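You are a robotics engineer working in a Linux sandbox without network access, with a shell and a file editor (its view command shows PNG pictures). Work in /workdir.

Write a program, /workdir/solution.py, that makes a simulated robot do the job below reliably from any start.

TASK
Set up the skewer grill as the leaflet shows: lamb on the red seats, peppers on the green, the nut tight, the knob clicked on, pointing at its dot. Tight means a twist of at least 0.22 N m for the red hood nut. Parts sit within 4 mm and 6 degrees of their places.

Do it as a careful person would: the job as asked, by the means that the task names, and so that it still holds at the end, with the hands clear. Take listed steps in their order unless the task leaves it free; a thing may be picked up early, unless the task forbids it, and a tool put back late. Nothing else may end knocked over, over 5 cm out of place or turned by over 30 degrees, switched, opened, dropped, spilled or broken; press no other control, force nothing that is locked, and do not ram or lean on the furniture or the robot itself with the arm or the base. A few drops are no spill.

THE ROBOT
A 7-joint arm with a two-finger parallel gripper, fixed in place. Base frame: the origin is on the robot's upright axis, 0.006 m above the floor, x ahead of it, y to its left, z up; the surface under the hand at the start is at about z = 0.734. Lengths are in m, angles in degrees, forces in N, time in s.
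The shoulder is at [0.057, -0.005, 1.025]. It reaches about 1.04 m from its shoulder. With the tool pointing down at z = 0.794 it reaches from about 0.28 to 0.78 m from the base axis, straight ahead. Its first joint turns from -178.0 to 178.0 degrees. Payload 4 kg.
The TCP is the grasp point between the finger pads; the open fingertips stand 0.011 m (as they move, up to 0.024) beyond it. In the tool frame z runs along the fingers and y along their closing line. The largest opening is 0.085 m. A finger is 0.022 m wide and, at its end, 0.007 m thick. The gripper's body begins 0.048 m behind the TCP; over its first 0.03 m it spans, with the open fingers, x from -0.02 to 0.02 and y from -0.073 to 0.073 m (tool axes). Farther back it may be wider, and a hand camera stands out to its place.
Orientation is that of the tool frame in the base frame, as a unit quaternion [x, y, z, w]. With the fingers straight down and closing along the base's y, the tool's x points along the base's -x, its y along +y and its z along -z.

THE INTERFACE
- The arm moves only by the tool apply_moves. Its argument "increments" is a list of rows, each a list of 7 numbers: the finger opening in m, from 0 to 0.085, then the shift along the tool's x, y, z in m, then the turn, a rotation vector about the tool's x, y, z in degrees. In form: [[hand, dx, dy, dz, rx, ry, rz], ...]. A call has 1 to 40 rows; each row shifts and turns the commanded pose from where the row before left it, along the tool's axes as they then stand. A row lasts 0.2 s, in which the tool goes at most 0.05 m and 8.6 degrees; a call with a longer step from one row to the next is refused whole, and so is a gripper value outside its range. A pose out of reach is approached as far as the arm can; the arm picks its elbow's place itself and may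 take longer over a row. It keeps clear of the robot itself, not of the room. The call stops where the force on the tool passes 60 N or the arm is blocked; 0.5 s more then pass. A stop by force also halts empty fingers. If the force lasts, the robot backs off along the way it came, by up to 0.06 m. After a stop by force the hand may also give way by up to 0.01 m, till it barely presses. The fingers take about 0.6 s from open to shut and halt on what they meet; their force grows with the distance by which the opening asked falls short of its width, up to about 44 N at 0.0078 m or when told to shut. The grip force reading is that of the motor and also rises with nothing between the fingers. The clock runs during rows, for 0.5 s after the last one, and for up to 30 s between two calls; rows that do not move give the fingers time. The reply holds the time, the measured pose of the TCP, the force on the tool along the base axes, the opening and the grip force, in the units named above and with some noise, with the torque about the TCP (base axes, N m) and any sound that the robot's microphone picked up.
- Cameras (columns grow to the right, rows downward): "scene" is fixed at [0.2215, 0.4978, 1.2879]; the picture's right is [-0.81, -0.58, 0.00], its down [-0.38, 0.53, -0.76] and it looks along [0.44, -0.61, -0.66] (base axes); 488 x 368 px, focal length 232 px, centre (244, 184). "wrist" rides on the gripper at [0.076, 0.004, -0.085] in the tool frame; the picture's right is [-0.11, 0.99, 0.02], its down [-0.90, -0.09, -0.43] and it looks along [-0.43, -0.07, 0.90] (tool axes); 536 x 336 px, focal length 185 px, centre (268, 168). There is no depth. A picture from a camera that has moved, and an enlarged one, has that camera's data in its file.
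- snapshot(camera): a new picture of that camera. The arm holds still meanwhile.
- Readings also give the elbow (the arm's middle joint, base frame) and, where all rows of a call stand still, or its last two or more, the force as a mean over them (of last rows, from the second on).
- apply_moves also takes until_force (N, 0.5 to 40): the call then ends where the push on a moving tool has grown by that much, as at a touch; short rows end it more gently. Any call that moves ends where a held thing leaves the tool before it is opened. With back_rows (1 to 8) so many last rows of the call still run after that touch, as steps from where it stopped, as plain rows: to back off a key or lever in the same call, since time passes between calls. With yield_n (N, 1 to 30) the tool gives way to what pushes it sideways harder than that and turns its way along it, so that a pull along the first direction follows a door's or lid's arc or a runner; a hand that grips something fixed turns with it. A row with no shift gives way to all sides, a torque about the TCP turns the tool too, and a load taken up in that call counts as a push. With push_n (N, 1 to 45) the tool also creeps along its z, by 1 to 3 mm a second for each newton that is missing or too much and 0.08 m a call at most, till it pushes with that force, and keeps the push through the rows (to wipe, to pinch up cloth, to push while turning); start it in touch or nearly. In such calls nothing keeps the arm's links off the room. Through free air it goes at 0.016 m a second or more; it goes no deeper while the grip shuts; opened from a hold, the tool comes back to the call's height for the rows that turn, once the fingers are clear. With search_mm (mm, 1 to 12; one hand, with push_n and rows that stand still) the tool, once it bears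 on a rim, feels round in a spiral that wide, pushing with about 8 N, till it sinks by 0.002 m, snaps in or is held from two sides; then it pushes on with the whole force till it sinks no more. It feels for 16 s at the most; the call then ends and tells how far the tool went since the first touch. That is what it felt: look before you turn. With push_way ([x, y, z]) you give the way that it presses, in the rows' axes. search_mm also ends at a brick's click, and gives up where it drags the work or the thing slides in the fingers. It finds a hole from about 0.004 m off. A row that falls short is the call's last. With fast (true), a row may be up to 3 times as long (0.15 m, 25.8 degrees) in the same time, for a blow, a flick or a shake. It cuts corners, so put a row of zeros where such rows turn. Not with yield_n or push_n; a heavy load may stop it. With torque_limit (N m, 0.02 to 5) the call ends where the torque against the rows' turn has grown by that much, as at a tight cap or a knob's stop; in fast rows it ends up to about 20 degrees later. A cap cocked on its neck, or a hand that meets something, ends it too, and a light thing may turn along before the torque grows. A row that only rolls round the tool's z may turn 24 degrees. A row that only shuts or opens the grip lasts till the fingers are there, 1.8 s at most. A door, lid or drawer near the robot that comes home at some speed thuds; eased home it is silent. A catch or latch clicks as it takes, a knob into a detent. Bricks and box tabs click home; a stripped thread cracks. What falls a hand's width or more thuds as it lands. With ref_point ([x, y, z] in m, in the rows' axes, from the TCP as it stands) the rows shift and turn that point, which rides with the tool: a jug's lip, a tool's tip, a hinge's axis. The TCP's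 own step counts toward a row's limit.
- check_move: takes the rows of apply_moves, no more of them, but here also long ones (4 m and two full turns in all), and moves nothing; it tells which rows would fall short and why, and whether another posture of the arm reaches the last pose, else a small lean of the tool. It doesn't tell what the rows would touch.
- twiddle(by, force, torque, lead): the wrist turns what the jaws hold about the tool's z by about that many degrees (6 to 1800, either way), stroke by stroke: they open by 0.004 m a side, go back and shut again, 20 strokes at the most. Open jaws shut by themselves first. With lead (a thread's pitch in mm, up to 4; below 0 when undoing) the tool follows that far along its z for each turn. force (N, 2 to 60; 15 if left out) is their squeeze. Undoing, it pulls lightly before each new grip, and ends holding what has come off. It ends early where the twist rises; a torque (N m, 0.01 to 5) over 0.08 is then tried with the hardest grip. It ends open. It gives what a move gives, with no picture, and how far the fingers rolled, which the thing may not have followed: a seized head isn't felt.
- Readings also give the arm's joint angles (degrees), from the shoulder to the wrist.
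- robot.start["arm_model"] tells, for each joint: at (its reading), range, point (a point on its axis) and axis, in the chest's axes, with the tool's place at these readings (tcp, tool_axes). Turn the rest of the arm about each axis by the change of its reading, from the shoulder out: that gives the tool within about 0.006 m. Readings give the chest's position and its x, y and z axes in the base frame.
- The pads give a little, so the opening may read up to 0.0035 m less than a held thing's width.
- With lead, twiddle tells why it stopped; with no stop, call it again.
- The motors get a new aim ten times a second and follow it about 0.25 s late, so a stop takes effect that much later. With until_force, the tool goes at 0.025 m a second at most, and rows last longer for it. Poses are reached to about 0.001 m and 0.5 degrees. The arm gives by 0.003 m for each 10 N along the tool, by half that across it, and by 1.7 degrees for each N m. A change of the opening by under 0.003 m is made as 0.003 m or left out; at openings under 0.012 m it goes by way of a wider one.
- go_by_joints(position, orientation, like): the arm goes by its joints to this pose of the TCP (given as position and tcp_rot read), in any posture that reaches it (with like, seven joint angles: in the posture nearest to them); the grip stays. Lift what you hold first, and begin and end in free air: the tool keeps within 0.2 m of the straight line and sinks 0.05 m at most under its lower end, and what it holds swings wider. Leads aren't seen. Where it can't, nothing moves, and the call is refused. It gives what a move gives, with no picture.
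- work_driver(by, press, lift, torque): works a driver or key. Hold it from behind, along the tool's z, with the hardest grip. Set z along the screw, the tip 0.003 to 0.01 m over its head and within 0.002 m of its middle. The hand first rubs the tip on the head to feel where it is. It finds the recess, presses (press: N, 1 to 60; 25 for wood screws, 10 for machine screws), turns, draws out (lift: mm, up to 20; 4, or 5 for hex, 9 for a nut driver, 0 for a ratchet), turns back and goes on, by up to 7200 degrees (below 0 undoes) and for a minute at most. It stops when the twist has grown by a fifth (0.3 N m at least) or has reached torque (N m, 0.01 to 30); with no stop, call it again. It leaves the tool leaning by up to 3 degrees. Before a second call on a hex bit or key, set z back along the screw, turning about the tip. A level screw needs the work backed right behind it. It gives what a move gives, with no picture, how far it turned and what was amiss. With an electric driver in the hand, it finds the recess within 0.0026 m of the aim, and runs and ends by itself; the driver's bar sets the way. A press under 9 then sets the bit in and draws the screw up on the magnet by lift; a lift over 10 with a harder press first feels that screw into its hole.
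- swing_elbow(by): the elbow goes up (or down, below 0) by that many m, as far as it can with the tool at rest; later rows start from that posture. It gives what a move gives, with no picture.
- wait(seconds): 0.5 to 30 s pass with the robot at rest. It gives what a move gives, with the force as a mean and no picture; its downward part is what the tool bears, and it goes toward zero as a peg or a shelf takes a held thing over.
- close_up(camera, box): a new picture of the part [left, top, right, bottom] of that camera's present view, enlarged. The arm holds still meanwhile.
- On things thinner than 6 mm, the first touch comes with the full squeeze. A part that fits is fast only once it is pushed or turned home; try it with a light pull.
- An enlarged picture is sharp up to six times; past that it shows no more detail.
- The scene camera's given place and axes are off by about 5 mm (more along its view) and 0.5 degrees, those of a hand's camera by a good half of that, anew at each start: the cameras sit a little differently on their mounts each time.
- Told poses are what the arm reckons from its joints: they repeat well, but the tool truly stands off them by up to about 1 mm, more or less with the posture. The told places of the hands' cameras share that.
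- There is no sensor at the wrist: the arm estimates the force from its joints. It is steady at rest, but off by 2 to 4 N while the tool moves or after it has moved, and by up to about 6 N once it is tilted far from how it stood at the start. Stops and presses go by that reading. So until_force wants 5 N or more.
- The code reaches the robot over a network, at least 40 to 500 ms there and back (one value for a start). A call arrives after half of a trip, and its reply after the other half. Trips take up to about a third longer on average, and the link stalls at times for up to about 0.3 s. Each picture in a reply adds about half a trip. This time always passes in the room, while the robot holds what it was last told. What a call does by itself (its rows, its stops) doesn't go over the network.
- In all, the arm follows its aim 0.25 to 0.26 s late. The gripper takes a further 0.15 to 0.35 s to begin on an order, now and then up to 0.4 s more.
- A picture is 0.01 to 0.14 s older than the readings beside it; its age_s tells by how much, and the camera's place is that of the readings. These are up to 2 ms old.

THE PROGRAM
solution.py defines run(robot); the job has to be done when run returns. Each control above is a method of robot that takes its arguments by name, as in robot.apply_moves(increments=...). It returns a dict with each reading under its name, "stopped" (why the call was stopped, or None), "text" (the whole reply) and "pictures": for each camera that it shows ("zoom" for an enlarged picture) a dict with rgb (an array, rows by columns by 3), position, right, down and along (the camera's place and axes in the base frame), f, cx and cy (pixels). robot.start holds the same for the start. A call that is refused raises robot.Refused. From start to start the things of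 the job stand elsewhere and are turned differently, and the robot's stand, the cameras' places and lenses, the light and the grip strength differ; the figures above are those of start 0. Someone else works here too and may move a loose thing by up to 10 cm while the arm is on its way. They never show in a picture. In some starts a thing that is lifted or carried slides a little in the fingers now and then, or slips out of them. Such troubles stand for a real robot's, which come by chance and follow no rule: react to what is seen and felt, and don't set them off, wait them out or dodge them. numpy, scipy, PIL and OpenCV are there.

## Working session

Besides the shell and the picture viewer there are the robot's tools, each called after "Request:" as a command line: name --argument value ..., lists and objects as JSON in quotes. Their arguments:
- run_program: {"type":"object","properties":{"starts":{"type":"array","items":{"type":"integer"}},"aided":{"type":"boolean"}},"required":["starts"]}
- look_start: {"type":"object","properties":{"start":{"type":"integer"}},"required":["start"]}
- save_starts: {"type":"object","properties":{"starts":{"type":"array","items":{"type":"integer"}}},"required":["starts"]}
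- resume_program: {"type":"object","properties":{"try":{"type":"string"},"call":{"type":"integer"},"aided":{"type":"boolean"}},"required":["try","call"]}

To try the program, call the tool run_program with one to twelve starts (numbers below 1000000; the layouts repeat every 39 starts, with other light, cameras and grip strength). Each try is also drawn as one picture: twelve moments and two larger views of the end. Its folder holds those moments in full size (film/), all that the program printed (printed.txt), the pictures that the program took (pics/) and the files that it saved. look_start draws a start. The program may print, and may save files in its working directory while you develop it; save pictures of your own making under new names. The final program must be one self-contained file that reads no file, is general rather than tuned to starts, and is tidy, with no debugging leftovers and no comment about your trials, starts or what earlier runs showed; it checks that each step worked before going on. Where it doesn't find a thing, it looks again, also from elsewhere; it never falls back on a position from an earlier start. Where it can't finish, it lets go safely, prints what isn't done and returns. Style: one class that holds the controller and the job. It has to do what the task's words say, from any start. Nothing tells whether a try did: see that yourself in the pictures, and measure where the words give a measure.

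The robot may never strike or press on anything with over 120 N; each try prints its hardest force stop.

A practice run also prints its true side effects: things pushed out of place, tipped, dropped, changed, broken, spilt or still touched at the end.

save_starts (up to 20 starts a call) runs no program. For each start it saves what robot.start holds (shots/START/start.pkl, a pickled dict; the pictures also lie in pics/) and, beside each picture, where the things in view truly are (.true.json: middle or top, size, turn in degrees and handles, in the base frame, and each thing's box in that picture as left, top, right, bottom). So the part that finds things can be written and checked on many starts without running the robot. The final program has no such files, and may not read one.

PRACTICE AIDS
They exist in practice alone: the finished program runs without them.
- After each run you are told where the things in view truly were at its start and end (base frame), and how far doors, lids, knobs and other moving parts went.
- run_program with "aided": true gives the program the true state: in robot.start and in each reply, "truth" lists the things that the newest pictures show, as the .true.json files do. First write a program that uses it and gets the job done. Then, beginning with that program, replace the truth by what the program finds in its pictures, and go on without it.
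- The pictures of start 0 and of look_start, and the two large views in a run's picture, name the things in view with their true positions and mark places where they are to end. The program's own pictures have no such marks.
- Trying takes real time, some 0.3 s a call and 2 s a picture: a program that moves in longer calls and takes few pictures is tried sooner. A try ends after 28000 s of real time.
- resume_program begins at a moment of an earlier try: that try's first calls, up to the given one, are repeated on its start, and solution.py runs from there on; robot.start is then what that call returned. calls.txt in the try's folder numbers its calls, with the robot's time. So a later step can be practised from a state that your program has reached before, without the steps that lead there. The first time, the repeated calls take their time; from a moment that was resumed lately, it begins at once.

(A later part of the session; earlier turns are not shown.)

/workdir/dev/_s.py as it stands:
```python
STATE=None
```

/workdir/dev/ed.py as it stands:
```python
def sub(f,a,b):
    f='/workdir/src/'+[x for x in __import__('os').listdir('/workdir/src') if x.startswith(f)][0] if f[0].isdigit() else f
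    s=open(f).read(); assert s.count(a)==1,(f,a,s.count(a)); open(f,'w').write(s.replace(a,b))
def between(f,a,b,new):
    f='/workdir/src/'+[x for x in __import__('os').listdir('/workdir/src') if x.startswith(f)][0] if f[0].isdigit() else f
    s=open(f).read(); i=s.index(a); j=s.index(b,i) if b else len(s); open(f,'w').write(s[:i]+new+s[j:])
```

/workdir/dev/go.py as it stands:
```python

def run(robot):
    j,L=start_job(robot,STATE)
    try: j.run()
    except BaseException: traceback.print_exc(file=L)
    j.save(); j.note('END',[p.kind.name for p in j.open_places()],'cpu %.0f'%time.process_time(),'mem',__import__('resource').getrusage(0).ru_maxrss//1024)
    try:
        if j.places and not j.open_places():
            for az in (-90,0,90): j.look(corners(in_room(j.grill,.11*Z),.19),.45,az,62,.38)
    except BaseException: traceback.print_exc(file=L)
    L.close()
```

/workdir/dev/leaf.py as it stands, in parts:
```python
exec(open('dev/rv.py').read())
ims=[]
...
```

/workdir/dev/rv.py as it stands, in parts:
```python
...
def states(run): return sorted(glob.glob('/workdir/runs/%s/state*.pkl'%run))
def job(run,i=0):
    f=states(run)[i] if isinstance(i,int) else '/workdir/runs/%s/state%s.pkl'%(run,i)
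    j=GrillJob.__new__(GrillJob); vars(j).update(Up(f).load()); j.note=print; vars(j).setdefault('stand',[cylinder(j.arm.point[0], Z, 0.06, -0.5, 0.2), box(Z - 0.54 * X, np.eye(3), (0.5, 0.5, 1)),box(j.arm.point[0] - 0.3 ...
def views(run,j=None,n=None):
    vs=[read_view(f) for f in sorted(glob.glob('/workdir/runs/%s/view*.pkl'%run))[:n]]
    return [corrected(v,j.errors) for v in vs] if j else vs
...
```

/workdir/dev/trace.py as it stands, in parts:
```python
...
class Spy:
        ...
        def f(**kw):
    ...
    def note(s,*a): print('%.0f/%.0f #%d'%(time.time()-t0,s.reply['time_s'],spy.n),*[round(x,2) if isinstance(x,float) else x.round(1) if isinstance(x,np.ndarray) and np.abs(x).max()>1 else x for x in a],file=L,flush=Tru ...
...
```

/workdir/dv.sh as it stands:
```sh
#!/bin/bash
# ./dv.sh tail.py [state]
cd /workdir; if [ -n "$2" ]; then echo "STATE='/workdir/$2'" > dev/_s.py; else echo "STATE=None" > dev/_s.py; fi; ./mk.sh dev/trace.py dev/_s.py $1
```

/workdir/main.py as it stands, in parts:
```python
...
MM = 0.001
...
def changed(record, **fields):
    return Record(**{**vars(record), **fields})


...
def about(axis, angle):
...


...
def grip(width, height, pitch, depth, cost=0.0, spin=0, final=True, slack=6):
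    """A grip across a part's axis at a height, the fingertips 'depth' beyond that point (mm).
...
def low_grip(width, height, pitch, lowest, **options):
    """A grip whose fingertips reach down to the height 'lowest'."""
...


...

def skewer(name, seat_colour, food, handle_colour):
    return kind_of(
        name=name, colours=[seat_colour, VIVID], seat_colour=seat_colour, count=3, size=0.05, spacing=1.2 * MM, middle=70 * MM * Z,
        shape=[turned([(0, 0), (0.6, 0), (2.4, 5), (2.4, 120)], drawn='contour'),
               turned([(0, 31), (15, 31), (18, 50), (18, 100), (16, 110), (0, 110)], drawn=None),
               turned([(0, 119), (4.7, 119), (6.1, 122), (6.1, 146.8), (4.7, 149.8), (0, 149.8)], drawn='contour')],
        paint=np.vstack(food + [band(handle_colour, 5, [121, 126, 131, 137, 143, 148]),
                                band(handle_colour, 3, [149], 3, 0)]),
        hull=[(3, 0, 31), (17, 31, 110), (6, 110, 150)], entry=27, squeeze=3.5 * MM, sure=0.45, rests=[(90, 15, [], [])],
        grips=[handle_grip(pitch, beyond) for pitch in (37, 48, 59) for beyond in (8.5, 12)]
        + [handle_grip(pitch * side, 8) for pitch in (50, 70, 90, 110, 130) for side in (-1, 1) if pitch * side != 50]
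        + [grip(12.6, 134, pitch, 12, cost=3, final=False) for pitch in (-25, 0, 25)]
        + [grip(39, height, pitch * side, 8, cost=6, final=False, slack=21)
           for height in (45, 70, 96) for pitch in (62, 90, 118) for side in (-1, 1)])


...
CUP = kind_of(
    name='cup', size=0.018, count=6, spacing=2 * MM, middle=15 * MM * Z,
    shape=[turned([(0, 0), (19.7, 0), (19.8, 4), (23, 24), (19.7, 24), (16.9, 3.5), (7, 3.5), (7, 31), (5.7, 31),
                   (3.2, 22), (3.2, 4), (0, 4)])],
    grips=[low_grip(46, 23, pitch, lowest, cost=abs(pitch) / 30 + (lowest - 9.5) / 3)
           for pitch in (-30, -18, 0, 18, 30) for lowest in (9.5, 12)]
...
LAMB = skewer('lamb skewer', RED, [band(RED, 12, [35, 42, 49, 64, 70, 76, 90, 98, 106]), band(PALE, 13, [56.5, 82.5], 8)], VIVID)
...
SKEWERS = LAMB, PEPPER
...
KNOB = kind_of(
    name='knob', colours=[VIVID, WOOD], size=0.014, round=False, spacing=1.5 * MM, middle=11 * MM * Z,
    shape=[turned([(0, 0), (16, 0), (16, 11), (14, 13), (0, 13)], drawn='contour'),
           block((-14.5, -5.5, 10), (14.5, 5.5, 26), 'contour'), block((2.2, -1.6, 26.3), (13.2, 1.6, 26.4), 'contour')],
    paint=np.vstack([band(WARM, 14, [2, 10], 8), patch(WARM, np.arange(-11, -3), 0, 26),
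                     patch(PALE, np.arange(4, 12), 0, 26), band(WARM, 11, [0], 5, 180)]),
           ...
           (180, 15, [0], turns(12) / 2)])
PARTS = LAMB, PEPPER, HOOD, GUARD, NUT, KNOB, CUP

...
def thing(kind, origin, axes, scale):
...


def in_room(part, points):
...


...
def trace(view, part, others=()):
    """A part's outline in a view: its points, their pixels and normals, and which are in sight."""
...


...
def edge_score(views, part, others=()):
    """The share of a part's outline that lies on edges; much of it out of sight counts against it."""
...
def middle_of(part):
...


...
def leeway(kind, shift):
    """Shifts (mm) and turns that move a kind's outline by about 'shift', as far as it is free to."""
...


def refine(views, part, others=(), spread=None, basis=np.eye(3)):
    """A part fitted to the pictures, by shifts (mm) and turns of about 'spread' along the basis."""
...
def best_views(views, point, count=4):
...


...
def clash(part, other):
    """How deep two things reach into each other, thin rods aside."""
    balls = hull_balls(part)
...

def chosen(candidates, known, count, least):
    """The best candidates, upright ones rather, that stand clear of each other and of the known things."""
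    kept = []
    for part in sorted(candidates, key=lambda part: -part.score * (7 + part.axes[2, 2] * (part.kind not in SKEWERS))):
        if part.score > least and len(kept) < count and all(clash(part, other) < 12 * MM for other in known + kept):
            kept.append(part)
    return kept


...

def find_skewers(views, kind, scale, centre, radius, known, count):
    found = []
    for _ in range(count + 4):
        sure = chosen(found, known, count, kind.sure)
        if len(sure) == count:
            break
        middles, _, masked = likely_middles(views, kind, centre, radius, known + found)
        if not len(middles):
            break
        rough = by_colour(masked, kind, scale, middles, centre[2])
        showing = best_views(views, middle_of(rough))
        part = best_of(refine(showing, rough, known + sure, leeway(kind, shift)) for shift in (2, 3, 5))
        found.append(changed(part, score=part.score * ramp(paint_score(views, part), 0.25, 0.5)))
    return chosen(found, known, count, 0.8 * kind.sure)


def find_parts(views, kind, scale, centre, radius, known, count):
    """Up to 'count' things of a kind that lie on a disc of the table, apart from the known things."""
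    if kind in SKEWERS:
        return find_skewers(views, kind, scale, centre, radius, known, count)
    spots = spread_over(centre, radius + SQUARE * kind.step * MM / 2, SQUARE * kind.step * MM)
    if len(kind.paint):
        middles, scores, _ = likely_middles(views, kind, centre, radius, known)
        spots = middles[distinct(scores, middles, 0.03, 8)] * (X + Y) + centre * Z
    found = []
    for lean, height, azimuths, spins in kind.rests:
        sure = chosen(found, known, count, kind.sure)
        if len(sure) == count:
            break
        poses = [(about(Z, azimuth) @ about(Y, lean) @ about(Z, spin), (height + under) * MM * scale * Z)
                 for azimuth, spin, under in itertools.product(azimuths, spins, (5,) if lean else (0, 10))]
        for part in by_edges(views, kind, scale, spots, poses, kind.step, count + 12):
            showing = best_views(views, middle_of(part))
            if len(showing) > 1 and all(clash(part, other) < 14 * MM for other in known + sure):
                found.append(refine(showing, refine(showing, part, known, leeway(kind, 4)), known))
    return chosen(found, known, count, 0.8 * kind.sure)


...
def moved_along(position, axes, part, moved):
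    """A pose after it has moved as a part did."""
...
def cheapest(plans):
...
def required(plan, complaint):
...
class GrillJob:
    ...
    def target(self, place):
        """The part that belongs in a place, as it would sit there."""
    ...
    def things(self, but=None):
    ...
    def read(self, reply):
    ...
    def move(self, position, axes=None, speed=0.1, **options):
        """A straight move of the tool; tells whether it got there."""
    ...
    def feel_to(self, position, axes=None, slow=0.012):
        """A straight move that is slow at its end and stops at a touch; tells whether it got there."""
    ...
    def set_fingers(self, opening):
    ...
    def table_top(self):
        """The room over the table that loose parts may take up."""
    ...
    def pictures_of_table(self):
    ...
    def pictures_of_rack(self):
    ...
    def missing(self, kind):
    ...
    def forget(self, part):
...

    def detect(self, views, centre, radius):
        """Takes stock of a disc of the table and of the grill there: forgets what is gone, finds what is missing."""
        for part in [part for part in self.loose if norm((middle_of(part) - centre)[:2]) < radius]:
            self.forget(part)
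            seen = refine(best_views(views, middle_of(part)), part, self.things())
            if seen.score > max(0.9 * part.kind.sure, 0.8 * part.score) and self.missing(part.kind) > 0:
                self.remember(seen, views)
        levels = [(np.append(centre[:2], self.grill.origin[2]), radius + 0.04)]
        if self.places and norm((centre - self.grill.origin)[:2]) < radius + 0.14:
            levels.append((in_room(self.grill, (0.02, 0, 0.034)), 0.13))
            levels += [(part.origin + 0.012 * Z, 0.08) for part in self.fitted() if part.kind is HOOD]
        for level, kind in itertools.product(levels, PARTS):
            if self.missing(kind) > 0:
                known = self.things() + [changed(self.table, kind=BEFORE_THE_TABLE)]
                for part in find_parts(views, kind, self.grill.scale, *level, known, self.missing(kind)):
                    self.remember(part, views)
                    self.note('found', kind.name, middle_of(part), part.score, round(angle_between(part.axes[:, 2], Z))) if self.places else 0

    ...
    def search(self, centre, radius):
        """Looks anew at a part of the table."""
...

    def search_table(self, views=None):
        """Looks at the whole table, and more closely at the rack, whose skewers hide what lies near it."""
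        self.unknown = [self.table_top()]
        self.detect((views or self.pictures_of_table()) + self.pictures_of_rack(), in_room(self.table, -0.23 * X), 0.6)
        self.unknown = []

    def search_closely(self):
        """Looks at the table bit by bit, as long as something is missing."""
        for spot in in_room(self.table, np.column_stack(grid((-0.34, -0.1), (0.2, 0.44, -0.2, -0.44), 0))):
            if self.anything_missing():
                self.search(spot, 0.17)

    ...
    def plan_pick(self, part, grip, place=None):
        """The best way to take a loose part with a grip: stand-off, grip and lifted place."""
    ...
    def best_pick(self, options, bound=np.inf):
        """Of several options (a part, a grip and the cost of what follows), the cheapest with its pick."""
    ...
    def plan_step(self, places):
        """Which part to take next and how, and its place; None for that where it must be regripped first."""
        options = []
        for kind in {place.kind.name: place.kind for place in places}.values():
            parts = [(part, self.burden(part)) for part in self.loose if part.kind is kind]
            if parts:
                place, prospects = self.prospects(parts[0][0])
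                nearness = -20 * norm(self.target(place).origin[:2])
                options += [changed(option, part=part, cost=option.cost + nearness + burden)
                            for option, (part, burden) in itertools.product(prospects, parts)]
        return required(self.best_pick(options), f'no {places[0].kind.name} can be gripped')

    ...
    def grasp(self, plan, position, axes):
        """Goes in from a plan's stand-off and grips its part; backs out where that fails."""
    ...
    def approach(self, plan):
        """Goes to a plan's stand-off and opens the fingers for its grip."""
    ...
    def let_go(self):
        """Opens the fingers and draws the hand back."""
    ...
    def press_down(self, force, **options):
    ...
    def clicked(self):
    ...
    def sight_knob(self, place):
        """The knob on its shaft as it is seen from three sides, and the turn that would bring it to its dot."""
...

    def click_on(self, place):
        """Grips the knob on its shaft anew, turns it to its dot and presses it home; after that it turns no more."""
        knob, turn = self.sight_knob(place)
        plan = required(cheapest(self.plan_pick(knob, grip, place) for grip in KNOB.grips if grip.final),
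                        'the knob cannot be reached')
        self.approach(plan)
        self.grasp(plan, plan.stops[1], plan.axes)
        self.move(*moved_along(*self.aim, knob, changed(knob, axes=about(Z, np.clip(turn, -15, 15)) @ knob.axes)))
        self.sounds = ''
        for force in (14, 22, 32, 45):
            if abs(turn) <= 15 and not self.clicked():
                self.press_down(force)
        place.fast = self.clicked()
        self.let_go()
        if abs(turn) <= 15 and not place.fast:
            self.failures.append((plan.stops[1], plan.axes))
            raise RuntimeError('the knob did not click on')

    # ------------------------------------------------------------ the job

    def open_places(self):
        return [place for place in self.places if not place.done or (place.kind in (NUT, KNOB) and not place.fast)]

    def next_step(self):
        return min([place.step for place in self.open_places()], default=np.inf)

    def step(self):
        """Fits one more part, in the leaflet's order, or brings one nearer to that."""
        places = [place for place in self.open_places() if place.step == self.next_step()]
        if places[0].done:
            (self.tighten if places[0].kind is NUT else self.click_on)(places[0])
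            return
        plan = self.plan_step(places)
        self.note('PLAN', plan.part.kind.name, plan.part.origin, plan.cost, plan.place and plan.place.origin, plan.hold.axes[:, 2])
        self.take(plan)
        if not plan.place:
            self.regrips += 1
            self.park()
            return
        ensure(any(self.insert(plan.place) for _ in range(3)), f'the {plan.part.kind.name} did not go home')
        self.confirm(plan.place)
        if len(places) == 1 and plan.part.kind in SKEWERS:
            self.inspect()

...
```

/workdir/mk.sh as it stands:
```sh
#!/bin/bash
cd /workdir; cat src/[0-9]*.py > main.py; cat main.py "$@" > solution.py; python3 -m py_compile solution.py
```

```bash
cd /workdir && grep -h " found " runs/02[4-9]*/log.txt | sed 's/ skewer//' | awk '{print $4, $(NF-1)"/"$NF}' | sort | awk '{a[$1]=a[$1]" "$2} END{for(k in a) print k, a[k]}'; cat > /tmp/a.py <<'E'
exec(open('dev/rv.py').read())
run='029_start62'
j=job(run,'0089'); fs=sorted(glob.glob('runs/%s/view*.pkl'%run)); print([f[-8:-4] for f in fs[:20]])
vs=views(run,j,16); vs=vs[2:8]+vs[12:16]
cup=thing(CUP,np.array([.27,.615,.747]),np.eye(3),j.grill.scale)
sh=best_views(vs,cup.origin); p=refine(sh,refine(sh,cup)); print(len(sh),p.score,p.origin,[round(edge_score([v],p),2) for v in sh])
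for p in j.loose: print(p.kind.name,round(p.score,2),round(sum(trace(v,p,j.things(p))[3].mean() for v in best_views(vs,middle_of(p))),2))
E
python /tmp/a.py; ./lg -a 89 230 029_start62 | grep -E "pregrasp|sits" | cut -c1-60
```

```text
it  -0./49.] -17./-53.] -17./-53.] -2./-56.] -5./-74.] 1./54.] 100./-54.] 100./69.] 100./71.] 102./80.] 103./-1.] 103./-83.] 103./93.] 104./-0.] 105./79.] 107./103.] 108./97.] 108./97.] 111./170.] 111./81.] 112./-170.] 112./-24.] 112./-26.] 112./13.] 112./55.] 112./56.] 112./56.] 112./82.] 23./-33.] 24./-35.] 28./-2.] 29./4.] 3./-27.] 3./59.] 31./-60.] 32./-42.] 33./16.] 34./29.] 35./-46.] 35./10.] 35./5.] 38./2.] 38./3.] 40./12.] 56./107.] 7./-27.] 70./65.] 73./68.] 79./-44.] 79./64.] 80./18.] 84./-42.] 87./-62.] 89./7.] 90./61.] 91./-15.] 91./-54.] 91./-67.] 91./67.] 91./89.] 93./13.] 93./66.] 93./67.] 93./67.] 94./-74.] 95./-31.] 95./-66.] 95./116.] 96./-59.] 96./-74.] 97./16.] 97./73.] 98./-66.] 98./-68.] 98./106.] 98./12.] 99./-0.] 99./61.]
guard  0.64/90
lamb  0.58/93 0.69/91 0.71/109 0.72/88 0.74/92 0.75/88 0.76/100 0.76/92 0.77/88 0.78/92 0.8/92
knob  0.68/2 0.73/1 0.75/1 0.78/1 0.79/1 0.79/1 0.82/1
cup  0.62/83 0.66/1 0.69/0 0.7/0 0.72/0
pepper  0.58/95 0.64/3 0.64/85 0.64/89 0.74/89 0.74/93 0.76/90 0.76/90 0.76/91 0.76/91 0.76/94 0.77/92 0.79/88 0.81/90 0.81/90 0.81/90 0.81/93 0.83/88
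hood  0.52/1 0.71/0
['0006', '0012', '0018', '0024', '0030', '0037', '0043', '0049', '0053', '0057', '0061', '0065', '0071', '0077', '0083', '0089', '0096', '0103', '0108', '0109']
4 0.3925776562314974 [0.27  0.617 0.746] [0.5, 0.36, 0.35, 0.35]
lamb skewer 0.61 3.61
lamb skewer 0.58 3.72
lamb skewer 0.48 3.75
pepper skewer 0.54 3.76
pepper skewer 0.54 3.69
pepper skewer 0.53 3.46
hood 0.48 3.89
guard 0.51 3.98
nut 0.67 3.67
knob 0.52 4.0
cup 0.53 4.0
cup 0.48 3.72
cup 0.47 4.0
cup 0.47 3.94
cup 0.45 4.0
cup 0.48 0.39
#96 pregrasp 0.52 0.48 [-0.026 -0.107 0.185]
#117 sits cup 0.66 [-0.795 0.363 0.255] 1.01
#123 pregrasp 0.48 0.52 [-0.3 -0.4 1.4]
#144 sits cup 0.73 [-0.4 0.4 1.5] 0.66
#152 pregrasp 0.5 0.63 [-0.168 -0.1 0.34]
#172 sits cup 0.68 [-0.324 0.346 0.457] 1.04
#178 pregrasp 0.48 0.6 [-0.179 -0.24 0.979]
#199 sits cup 0.46 [0.184 0.104 0.862] 0.96
#206 pregrasp 0.47 0.54 [0.043 -0.003 -0.484]
#227 sits cup 0.63 [0.743 -0.806 0.781] 1.4
```

```bash
cd /workdir && cat > /tmp/e.py <<'E'
exec(open('dev/ed.py').read())
sub('45','def find_skewers(views, kind, scale, centre, radius, known, count):\n','def skewer_candidates(views, kind, scale, centre, radius, known, count):\n')
sub('45','''0.25, 0.5)))
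    return chosen(found, known, count, 0.8 * kind.sure)
''','''0.25, 0.5)))
    return found
''')
sub('45','''def find_parts(views, kind, scale, centre, radius, known, count):
    """Up to 'count' things of a kind that lie on a disc of the table, apart from the known things."""
    if kind in SKEWERS:
        return find_skewers(''','''def candidates(views, kind, scale, centre, radius, known, count):
    """What may be things of a kind on a disc of the table; the search ends once 'count' of them are sure."""
    if kind in SKEWERS:
        return skewer_candidates(''')
sub('45','''            if len(showing) > 1 and all(clash(part, other) < 14 * MM for other in known + sure):
                found.append(refine(showing, refine(showing, part, known, leeway(kind, 4)), known))
    return chosen(found, known, count, 0.8 * kind.sure)
''','''            if (all(clash(part, other) < 14 * MM for other in known + sure)
                    and sum(trace(view, part, known)[3].mean() for view in showing) > 1.2):
                found.append(refine(showing, refine(showing, part, known, leeway(kind, 4)), known))
    return found
''')
sub('45','''def chosen(candidates, known, count, least):
    """The best candidates, upright ones rather, that stand clear of each other and of the known things."""
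    kept = []
    for part in sorted(candidates,''','''def chosen(parts, known, count, least):
    """The best-scored parts, upright ones rather, that stand clear of each other and of the known things."""
    kept = []
    for part in sorted(parts,''')
sub('60','def detect(self, views, centre, radius):','def detect(self, views, centre, radius, least=0.8):')
sub('60','''                for part in find_parts(views, kind, self.grill.scale, *level, known, self.missing(kind)):
''','''                found = candidates(views, kind, self.grill.scale, *level, known, self.missing(kind))
                for part in chosen(found, known, self.missing(kind), least * kind.sure):
''')
between('60','    def search_table','    def search_closely','''    def search_table(self, views=None):
        """Looks at the whole table and round the rack, and then closely at what was seen but faintly."""
        self.unknown = [self.table_top()]
        views = (views or self.pictures_of_table()) + self.pictures_of_rack()
        self.detect(views, in_room(self.table, -0.23 * X), 0.6, least=0.6)
        self.unknown = []
        for part in [part for part in self.loose if part.score < 0.9 * part.kind.sure]:
            self.forget(part)
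            self.search(middle_of(part), 0.1)

''')
sub('65','''        return required(self.best_pick(options), f'no {places[0].kind.name} can be gripped')''','''        return self.best_pick(options)''')
sub('70','''        plan = self.plan_step(places)
''','''        plan = self.plan_step(places)
        if np.isinf(plan.cost):
            self.loose = [part for part in self.loose if all(part.kind is not place.kind for place in places)]
            raise RuntimeError(f'no {places[0].kind.name} can be gripped')
''')
E
python /tmp/e.py && ./mk.sh && grep -n "candidates\|find_parts\|find_skewers" main.py; ./tx 029_start55 790 801 | cut -c1-260;  ./tx 029_start55 872 882 | cut -c1-260; grep -h -B1 "snap" runs/02[7-9]*/texts.txt | grep -o "push_n': [0-9]*" | sort | uniq -c
```

```text
980:def skewer_candidates(views, kind, scale, centre, radius, known, count):
996:def candidates(views, kind, scale, centre, radius, known, count):
999:        return skewer_candidates(views, kind, scale, centre, radius, known, count)
1521:                found = candidates(views, kind, self.grill.scale, *level, known, self.missing(kind))
790 mv {(1, [0.0439, -0.0, 0.0, 0.02, 0.0, 0.0, 0.0])} time_s: 1283.3 position: [0.4068, 0.0494, 0.8443] force: [0.0, 0.8, 0.4] torque: [-0.28, 0.01, 0.27] gap: 0.0437 force: 0.1 
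791 mv {(7, [0.0439, 0.0, -0.0, 0.0047, 0.0, 0.0, 0.0]), 'until_force': 6} time_s: 1285.4 position: [0.415, 0.0381, 0.814] force: [-0.4, -0.4, -1.1] torque: [-0.39, 0.0, 0.29] gap: 0.0437 force: 0.0 
792 mv {(6, [0.0439, -0.0, 0.0, 0.002, 0.0, 0.0, 0.0]), 'until_force': 6} time_s: 1287.2 position: [0.4182, 0.0338, 0.8031] force: [-1.6, -0.4, 0.2] torque: [-0.12, 0.02, 0.27] gap: 0.0437 force: 0.2 
793 mv {(1, [0.0, 0.0, 0.0, 0.0, 0.0, 0.0, 0.0])} time_s: 1289.0 position: [0.4182, 0.0339, 0.8035] force: [-0.9, 1.0, 1.6] torque: [-0.25, 0.07, 0.19] gap: 0.032 force: 45.3 
794 mv {(1, [0.0, -0.0, -0.0001, 0.0, -0.6144, 0.0, -1.38])} time_s: 1289.8 position: [0.4182, 0.0339, 0.8035] force: [0.3, -0.9, 1.0] torque: [-0.08, 0.21, 0.07] gap: 0.032 force: 45.9 
795 mv {(6, [0.0, 0.0, 0.0, 0.0, 0.0, 0.0, 0.0]), 'push_n': 14, 'push_way': [0.4058795288930912, 0.0034954231611472666, 0.9139199035158646]} time_s: 1291.6 position: [0.4187, 0.0341, 0.8033] force: [-1.3, -0.7, 14.2] torque: [-0.17, 0.23, 0.09] gap: 0.032 forc
796 mv {(6, [0.0, 0.0, 0.0, 0.0, 0.0, 0.0, 0.0]), 'push_n': 22, 'push_way': [0.40941220411111506, 0.0015728588716931737, 0.9123481644853836]} time_s: 1293.5 position: [0.4188, 0.034, 0.8035] force: [-2.8, -0.8, 22.3] torque: [-0.19, 0.25, 0.09] gap: 0.032 forc
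797 mv {(6, [0.0, 0.0, 0.0, 0.0, 0.0, 0.0, 0.0]), 'push_n': 32, 'push_way': [0.4119735474348188, 0.0018897218414038598, 0.9111938460971593]} time_s: 1295.3 position: [0.4187, 0.034, 0.8032] force: [-4.6, -0.9, 32.3] torque: [-0.21, 0.2, 0.07] gap: 0.032 force:
798 mv {(6, [0.0, 0.0, 0.0, 0.0, 0.0, 0.0, 0.0]), 'push_n': 45, 'push_way': [0.41594310287830966, -0.0024712766635809247, 0.9093872816130734]} time_s: 1297.1 position: [0.4188, 0.034, 0.7999] force: [-2.6, -1.6, 44.9] torque: [-0.58, 0.27, 0.26] gap: 0.032 for
799 mv {(1, [0.041, 0.0, 0.0, 0.0, 0.0, 0.0, 0.0])} time_s: 1299.3 position: [0.4188, 0.034, 0.8001] force: [-0.4, -1.0, 0.3] torque: [-0.24, 0.19, 0.24] gap: 0.0407 force: 0.1 
800 mv {(5, [0.041, 0.0, 0.0, -0.011, 0.0, 0.0, 0.0])} time_s: 1301.0 position: [0.4048, 0.0526, 0.8338] force: [-1.3, -0.6, 0.1] torque: [-0.17, -0.05, 0.31] gap: 0.0407 force: 0.1 
801 wait {'seconds': 0.5} time_s: 1302.1 position: [0.4046, 0.0521, 0.8336] force: [-0.9, -1.0, 0.0] torque: [-0.12, -0.01, 0.27] gap: 0.0407 force: 0.0 
872 mv {(7, [0.023, -0.0, -0.0, 0.0017, 0.0, 0.0, 0.0]), 'until_force': 6} time_s: 1407.1 position: [0.4149, 0.031, 0.8156] force: [-0.2, -1.3, -0.6] torque: [-0.2, 0.19, 0.46] gap: 0.0228 force: 0.1 
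873 mv {(1, [0.0, 0.0, 0.0, 0.0, 0.0, 0.0, 0.0])} time_s: 1408.3 position: [0.4148, 0.0312, 0.8164] force: [0.6, -0.4, 0.9] torque: [-0.17, 0.19, 0.48] gap: 0.012 force: 45.8 
874 mv {(1, [0.0, -0.0, -0.0004, 0.0, -1.142, 0.0, -3.1376])} time_s: 1409.2 position: [0.4144, 0.031, 0.8164] force: [-0.9, -1.6, 1.4] torque: [0.01, -0.01, 0.43] gap: 0.012 force: 45.4 
875 mv {(6, [0.0, 0.0, 0.0, 0.0, 0.0, 0.0, 0.0]), 'push_n': 14, 'push_way': [0.3433657169748055, -0.0007890212391766427, 0.93920144902564]} time_s: 1411.0 position: [0.4148, 0.0311, 0.8162] force: [-2.6, -1.7, 12.7] torque: [-0.04, -0.01, 0.42] gap: 0.012 forc
876 mv {(6, [0.0, 0.0, 0.0, 0.0, 0.0, 0.0, 0.0]), 'push_n': 22, 'push_way': [0.34899950757330916, 0.0007615880450784723, 0.9371225980079863]} time_s: 1412.8 position: [0.4148, 0.0312, 0.8161] force: [-4.0, -0.8, 21.1] torque: [-0.06, -0.12, 0.39] gap: 0.012 fo
877 mv {(6, [0.0, 0.0, 0.0, 0.0, 0.0, 0.0, 0.0]), 'push_n': 32, 'push_way': [0.35317160409081827, 0.0031429004093992442, 0.9355532802790737]} time_s: 1414.7 position: [0.4142, 0.0316, 0.815] force: [-6.6, -1.8, 31.7] torque: [-0.12, 0.11, 0.38] gap: 0.012 forc
878 mv {(1, [0.021, 0.0, 0.0, 0.0, 0.0, 0.0, 0.0])} time_s: 1416.3 position: [0.4142, 0.0315, 0.8151] force: [-0.3, -0.3, -1.7] torque: [-0.14, 0.02, 0.3] gap: 0.0207 force: 0.0 
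879 mv {(5, [0.021, -0.0, 0.0, -0.011, 0.0, 0.0, 0.0])} time_s: 1417.9 position: [0.3965, 0.0337, 0.8551] force: [-0.4, 1.1, 0.2] torque: [-0.33, 0.11, 0.07] gap: 0.0207 force: 0.1 
880 wait {'seconds': 0.5} time_s: 1419.0 position: [0.3965, 0.0337, 0.8547] force: [-0.4, 1.1, 0.3] torque: [-0.32, 0.13, 0.07] gap: 0.0207 force: 0.0 
881 go_by_joints {'position': [0.397533241794179, 0.03700012625811983, 0.9744613405620579]} time_s: 1423.4 position: [0.3978, 0.0377, 0.9745] force: [0.1, -0.4, -0.5] torque: [-0.17, 0.11, 0.22] gap: 0.0207 force: 0.1 
882 go_by_joints {'position': [0.5052257106096874, -0.018337796675746167, 1.1219438397993]} time_s: 1426.2 position: [0.5056, -0.0184, 1.1215] force: [-0.2, 0.4, -0.2] torque: [-0.19, 0.03, 0.21] gap: 0.0207 force: 0.0 
```

```bash
cd /workdir && python - <<'E'
import glob,re
for f in sorted(glob.glob('runs/02[5-9]*/texts.txt')):
    T=open(f).read().split('\n# ')
    out=[]
    for b in T:
        m=re.search(r"'push_n': (\d+)",b)
        if m and int(m[1])>10:
            z=re.search(r'position: \[.*?, .*?, (.*?)\]',b)[1]; g=re.search(r'finger_gap: (\S+)',b)[1]; ff=re.search(r'finger_force: (\S+)',b)[1]
            out.append((int(m[1]),float(z),float(g),ff,'snap' in b))
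    if out: print(f[5:-10],'gap',out[0][2],'grip',out[0][3],' '.join('%d:%.1f%s'%(n,(z-out[0][1])*1000,'*'*s) for n,z,g,ff,s in out))
E
grep -n "def fingertip" -A8 main.py | head -30; grep -n "def finger_balls" -A14 main.py
```

```text
027_start42 gap 0.0333 grip 50.4 14:0.0 22:-0.1 32:-1.1*
027_start45 gap 0.0125 grip 44.9 14:0.0 22:-0.1 32:-0.3 45:-1.2*
027_start5 gap 0.0113 grip 43.7 14:0.0 22:-0.1 32:-1.2*
027_start60 gap 0.03 grip 39.8 14:0.0 22:-0.1 32:-1.3*
027_start61 gap 0.0297 grip 50.4 14:0.0 22:-1.1*
028_start155 gap 0.0117 grip 44.9 14:0.0 22:-0.1 32:-0.8*
028_start41 gap 0.0112 grip 38.8 14:0.0 22:-0.1 32:-0.4 45:-1.8*
028_start43 gap 0.011 grip 41.0 14:0.0 22:-0.1 32:-1.1*
028_start46 gap 0.0112 grip 43.6 14:0.0 22:-0.1 32:-1.1*
028_start49 gap 0.0112 grip 42.8 14:0.0 22:-0.1 32:-1.2*
028_start52 gap 0.0123 grip 49.2 14:0.0 22:-0.1 32:-0.9*
029_start53 gap 0.0313 grip 44.7 14:0.0 22:-0.2 32:-2.8*
029_start54 gap 0.0118 grip 50.5 14:0.0 22:-0.1 32:-1.1*
029_start55 gap 0.032 grip 45.6 14:0.0 22:0.2 32:-0.1 45:-3.4 14:12.9 22:12.8 32:11.7*
029_start57 gap 0.0121 grip 49.6 14:0.0 22:-0.1 32:-1.5*
029_start58 gap 0.012 grip 47.8 14:0.0 22:-0.2 32:-1.3*
153:def fingertip(gap):
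154-    """How far the fingertips stand beyond the TCP at an opening."""
155-    return np.sqrt(0.0572 ** 2 - (gap / 2 - 0.005) ** 2) - 0.0329
156-
157-
158-def finger_balls(gap):
159-    """The fingers and their links as balls in the tool frame."""
160-    tip, rows = fingertip(gap), []
161-    for side in (-1, 1):
--
1152:def fingertip_height(position, axes):
1153-    return position[..., 2] + 0.02 * axes[..., 2, 2] - 0.011 * np.abs(axes[..., 2, 0])
1154-
1155-
1156-def cheapest(plans):
1157-    return min(plans, key=lambda plan: plan.cost)
1158-
1159-
1160-def ensure(condition, complaint):
158:def finger_balls(gap):
159-    """The fingers and their links as balls in the tool frame."""
160-    tip, rows = fingertip(gap), []
161-    for side in (-1, 1):
162-        pad, back, joint, knuckle = side * (gap / 2 + np.array([0.0035, 0.010, 0.008, 0.025]))
163-        for x in (-1, -1 / 3, 1 / 3, 1):
164-            rows.append(ball_row((x * 0.0078, pad, tip - 0.003), (x * 0.0078, pad, tip - 0.036), 0.0036))
165-        for x in (-1, 0, 1):
166-            rows += [ball_row((x * 0.004, back, tip - 0.011), (x * 0.004, back, tip - 0.04), 0.004),
167-                     ball_row((x * 0.013, joint, tip - 0.044), (x * 0.013, side * 0.013, -0.078), 0.007),
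168-                     ball_row((x * 0.008, joint, tip - 0.044), (x * 0.008, knuckle, tip - 0.051), 0.007),
169-                     ball_row((x * 0.008, knuckle, tip - 0.051), (x * 0.008, side * 0.067, tip - 0.108), 0.007)]
170-    return np.vstack(rows)
171-
172-
```

```bash
cd /workdir && cp -r src /tmp/src_B && cat > /tmp/e.py <<'E'
exec(open('dev/ed.py').read())
between('70','    def click_on','    # ------------------------------------------------------------ the job','''    def reach_for(self, knob, grips, place):
        plan = required(cheapest(self.plan_pick(knob, grip, place) for grip in grips if grip.final),
                        'the knob cannot be reached')
        self.approach(plan)
        return plan

    def press_home(self, knob, place):
        """Presses on the knob's top with shut fingers, harder and harder until it clicks."""
        plan = self.reach_for(knob, PRESSES, place)
        self.set_fingers(0)
        self.sounds = ''
        self.move(plan.stops[1] + 8 * MM * Z, speed=0.05)
        self.feel_to(plan.stops[1] - 6 * MM * Z)
        self.note('top', (self.position - plan.stops[1]) / MM, plan.cost, plan.hold.axes[:, 2])
        for force in (14, 22, 32, 45):
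            if not self.clicked():
                self.press_down(force)
        place.fast = self.clicked()
        self.move(self.aim[0] + 8 * MM * Z, speed=0.02)
        self.let_go()
        if not place.fast:
            self.failures.append((plan.stops[1], plan.axes))
            raise RuntimeError('the knob did not click on')

    def click_on(self, place):
        """Turns the knob on its shaft towards its dot; once it is seen to point there, presses it home."""
        knob, turn = self.sight_knob(place)
        if abs(turn) < 2 + self.setbacks / 4:
            self.press_home(knob, place)
            return
        plan = self.reach_for(knob, KNOB.grips, place)
        self.grasp(plan, plan.stops[1], plan.axes)
        self.move(*moved_along(*self.aim, knob, changed(knob, axes=about(Z, np.clip(turn, -15, 15)) @ knob.axes)))
        self.let_go()

''')
sub('35','''def skewer(name,''','''def press(top, pitch, spin):
    """Shut fingers, whose lowest edge bears on the middle of a part's top."""
    return low_grip(0, top + 11 / np.sin(np.radians(pitch)), pitch, top, cost=pitch / 10, spin=spin)


def skewer(name,''')
sub('35','PARTS = LAMB','PRESSES = [press(26, pitch, spin) for pitch in (12, 22, 32, 42) for spin in range(-90, 91, 18)]\nPARTS = LAMB')
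E
python /tmp/e.py && ./mk.sh && cat > /tmp/a.py <<'E'
exec(open('dev/rv.py').read())
import os
for run in sorted(os.listdir('runs')):
    if run[:3]<'020' or not states(run): continue
    try: j=job(run,-1)
    except Exception as e: print(run,'x'); continue
    if not j.places or not j.places[-1].done: continue
    j.failures=[]; place=j.places[-1]; knob=j.target(place); t=time.time()
    ps=[j.plan_pick(knob,g,place) for g in PRESSES]; i=int(np.argmin([p.cost for p in ps]))
    print(run,int(run.split('start')[1])%39,knob.origin[:2],'n',sum(np.isfinite(p.cost) for p in ps),'best %.1f pitch %d spin %d'%(ps[i].cost,12+10*(i//11),-90+18*(i%11)),'%.1fs'%(time.time()-t))
E
python /tmp/a.py; ls runs/029_start55/state* | tail -6
```

```text
021_start17 17 [0.285 0.16 ] n 4 best 5.7 pitch 42 spin -72 1.0s
021_start35 35 [0.479 0.182] n 22 best 3.3 pitch 22 spin -18 1.1s
021_start8 8 [0.365 0.051] n 7 best 5.1 pitch 42 spin -72 1.1s
021_start9 9 [0.337 0.088] n 4 best 5.8 pitch 42 spin 72 1.0s
022_start40 1 [0.475 0.247] n 23 best 3.7 pitch 32 spin -54 1.1s
022_start50 11 [0.488 0.065] n 21 best 4.3 pitch 32 spin 54 1.2s
022_start59 20 [0.519 0.202] n 17 best 3.4 pitch 22 spin 0 1.1s
022_start63 24 [0.427 0.028] n 16 best 5.0 pitch 32 spin 54 1.1s
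022_start67 28 [0.486 0.067] n 19 best 4.0 pitch 32 spin -54 1.1s
022_start76 37 [0.51  0.033] n 22 best 3.3 pitch 22 spin -18 1.1s
024_start12 12 [0.338 0.041] n 5 best 5.0 pitch 42 spin 72 1.1s
024_start31 31 [0.326 0.14 ] n 11 best 3.8 pitch 32 spin -54 1.1s
024_start33 33 [0.377 0.061] n 9 best 5.0 pitch 42 spin -72 1.2s
024_start64 25 [0.36  0.258] n 18 best 3.7 pitch 22 spin -18 1.2s
024_start77 38 [0.378 0.26 ] n 19 best 3.7 pitch 22 spin 0 1.2s
025_start63 24 [0.556 0.049] n 44 best 1.3 pitch 12 spin -54 2.1s
027_start42 3 [0.376 0.151] n 12 best 4.3 pitch 32 spin -54 1.1s
027_start45 6 [0.313 0.293] n 17 best 3.6 pitch 22 spin 0 1.2s
027_start5 5 [0.386 0.187] n 16 best 4.9 pitch 32 spin -54 1.2s
027_start60 21 [0.392 0.134] n 14 best 4.7 pitch 32 spin 54 1.2s
027_start61 22 [0.319 0.13 ] n 6 best 4.9 pitch 32 spin -54 1.1s
028_start155 38 [0.37 0.25] n 17 best 4.2 pitch 32 spin -54 1.2s
028_start41 2 [0.419 0.081] n 16 best 3.8 pitch 32 spin -54 1.1s
028_start43 4 [0.475 0.066] n 19 best 3.7 pitch 32 spin -54 1.1s
028_start46 7 [0.359 0.213] n 17 best 4.2 pitch 32 spin -54 1.2s
028_start49 10 [0.426 0.28 ] n 22 best 4.1 pitch 32 spin 54 1.2s
028_start52 13 [0.459 0.047] n 18 best 4.4 pitch 32 spin -54 1.1s
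029_start53 14 [0.379 0.177] n 15 best 4.5 pitch 32 spin -54 1.1s
029_start54 15 [0.392 0.148] n 15 best 3.8 pitch 32 spin -54 1.1s
029_start55 16 [0.423 0.029] n 16 best 4.1 pitch 32 spin -54 1.1s
029_start57 18 [0.532 0.008] n 23 best 4.3 pitch 32 spin -54 1.2s
029_start58 19 [0.476 0.002] n 19 best 4.4 pitch 32 spin -54 1.2s
runs/029_start55/state0633.pkl
runs/029_start55/state0746.pkl
runs/029_start55/state0772.pkl
runs/029_start55/state0801.pkl
runs/029_start55/state0852.pkl
runs/029_start55/state0907.pkl
```

```bash
cd /workdir && python - <<'E'
s=open('dev/go.py').read()
s=s.replace("            for az in","            j.sight_knob(j.places[-1])\n            for az in")
open('dev/go.py','w').write(s)
E
./dv.sh dev/go.py
```

```text
(no output)
```

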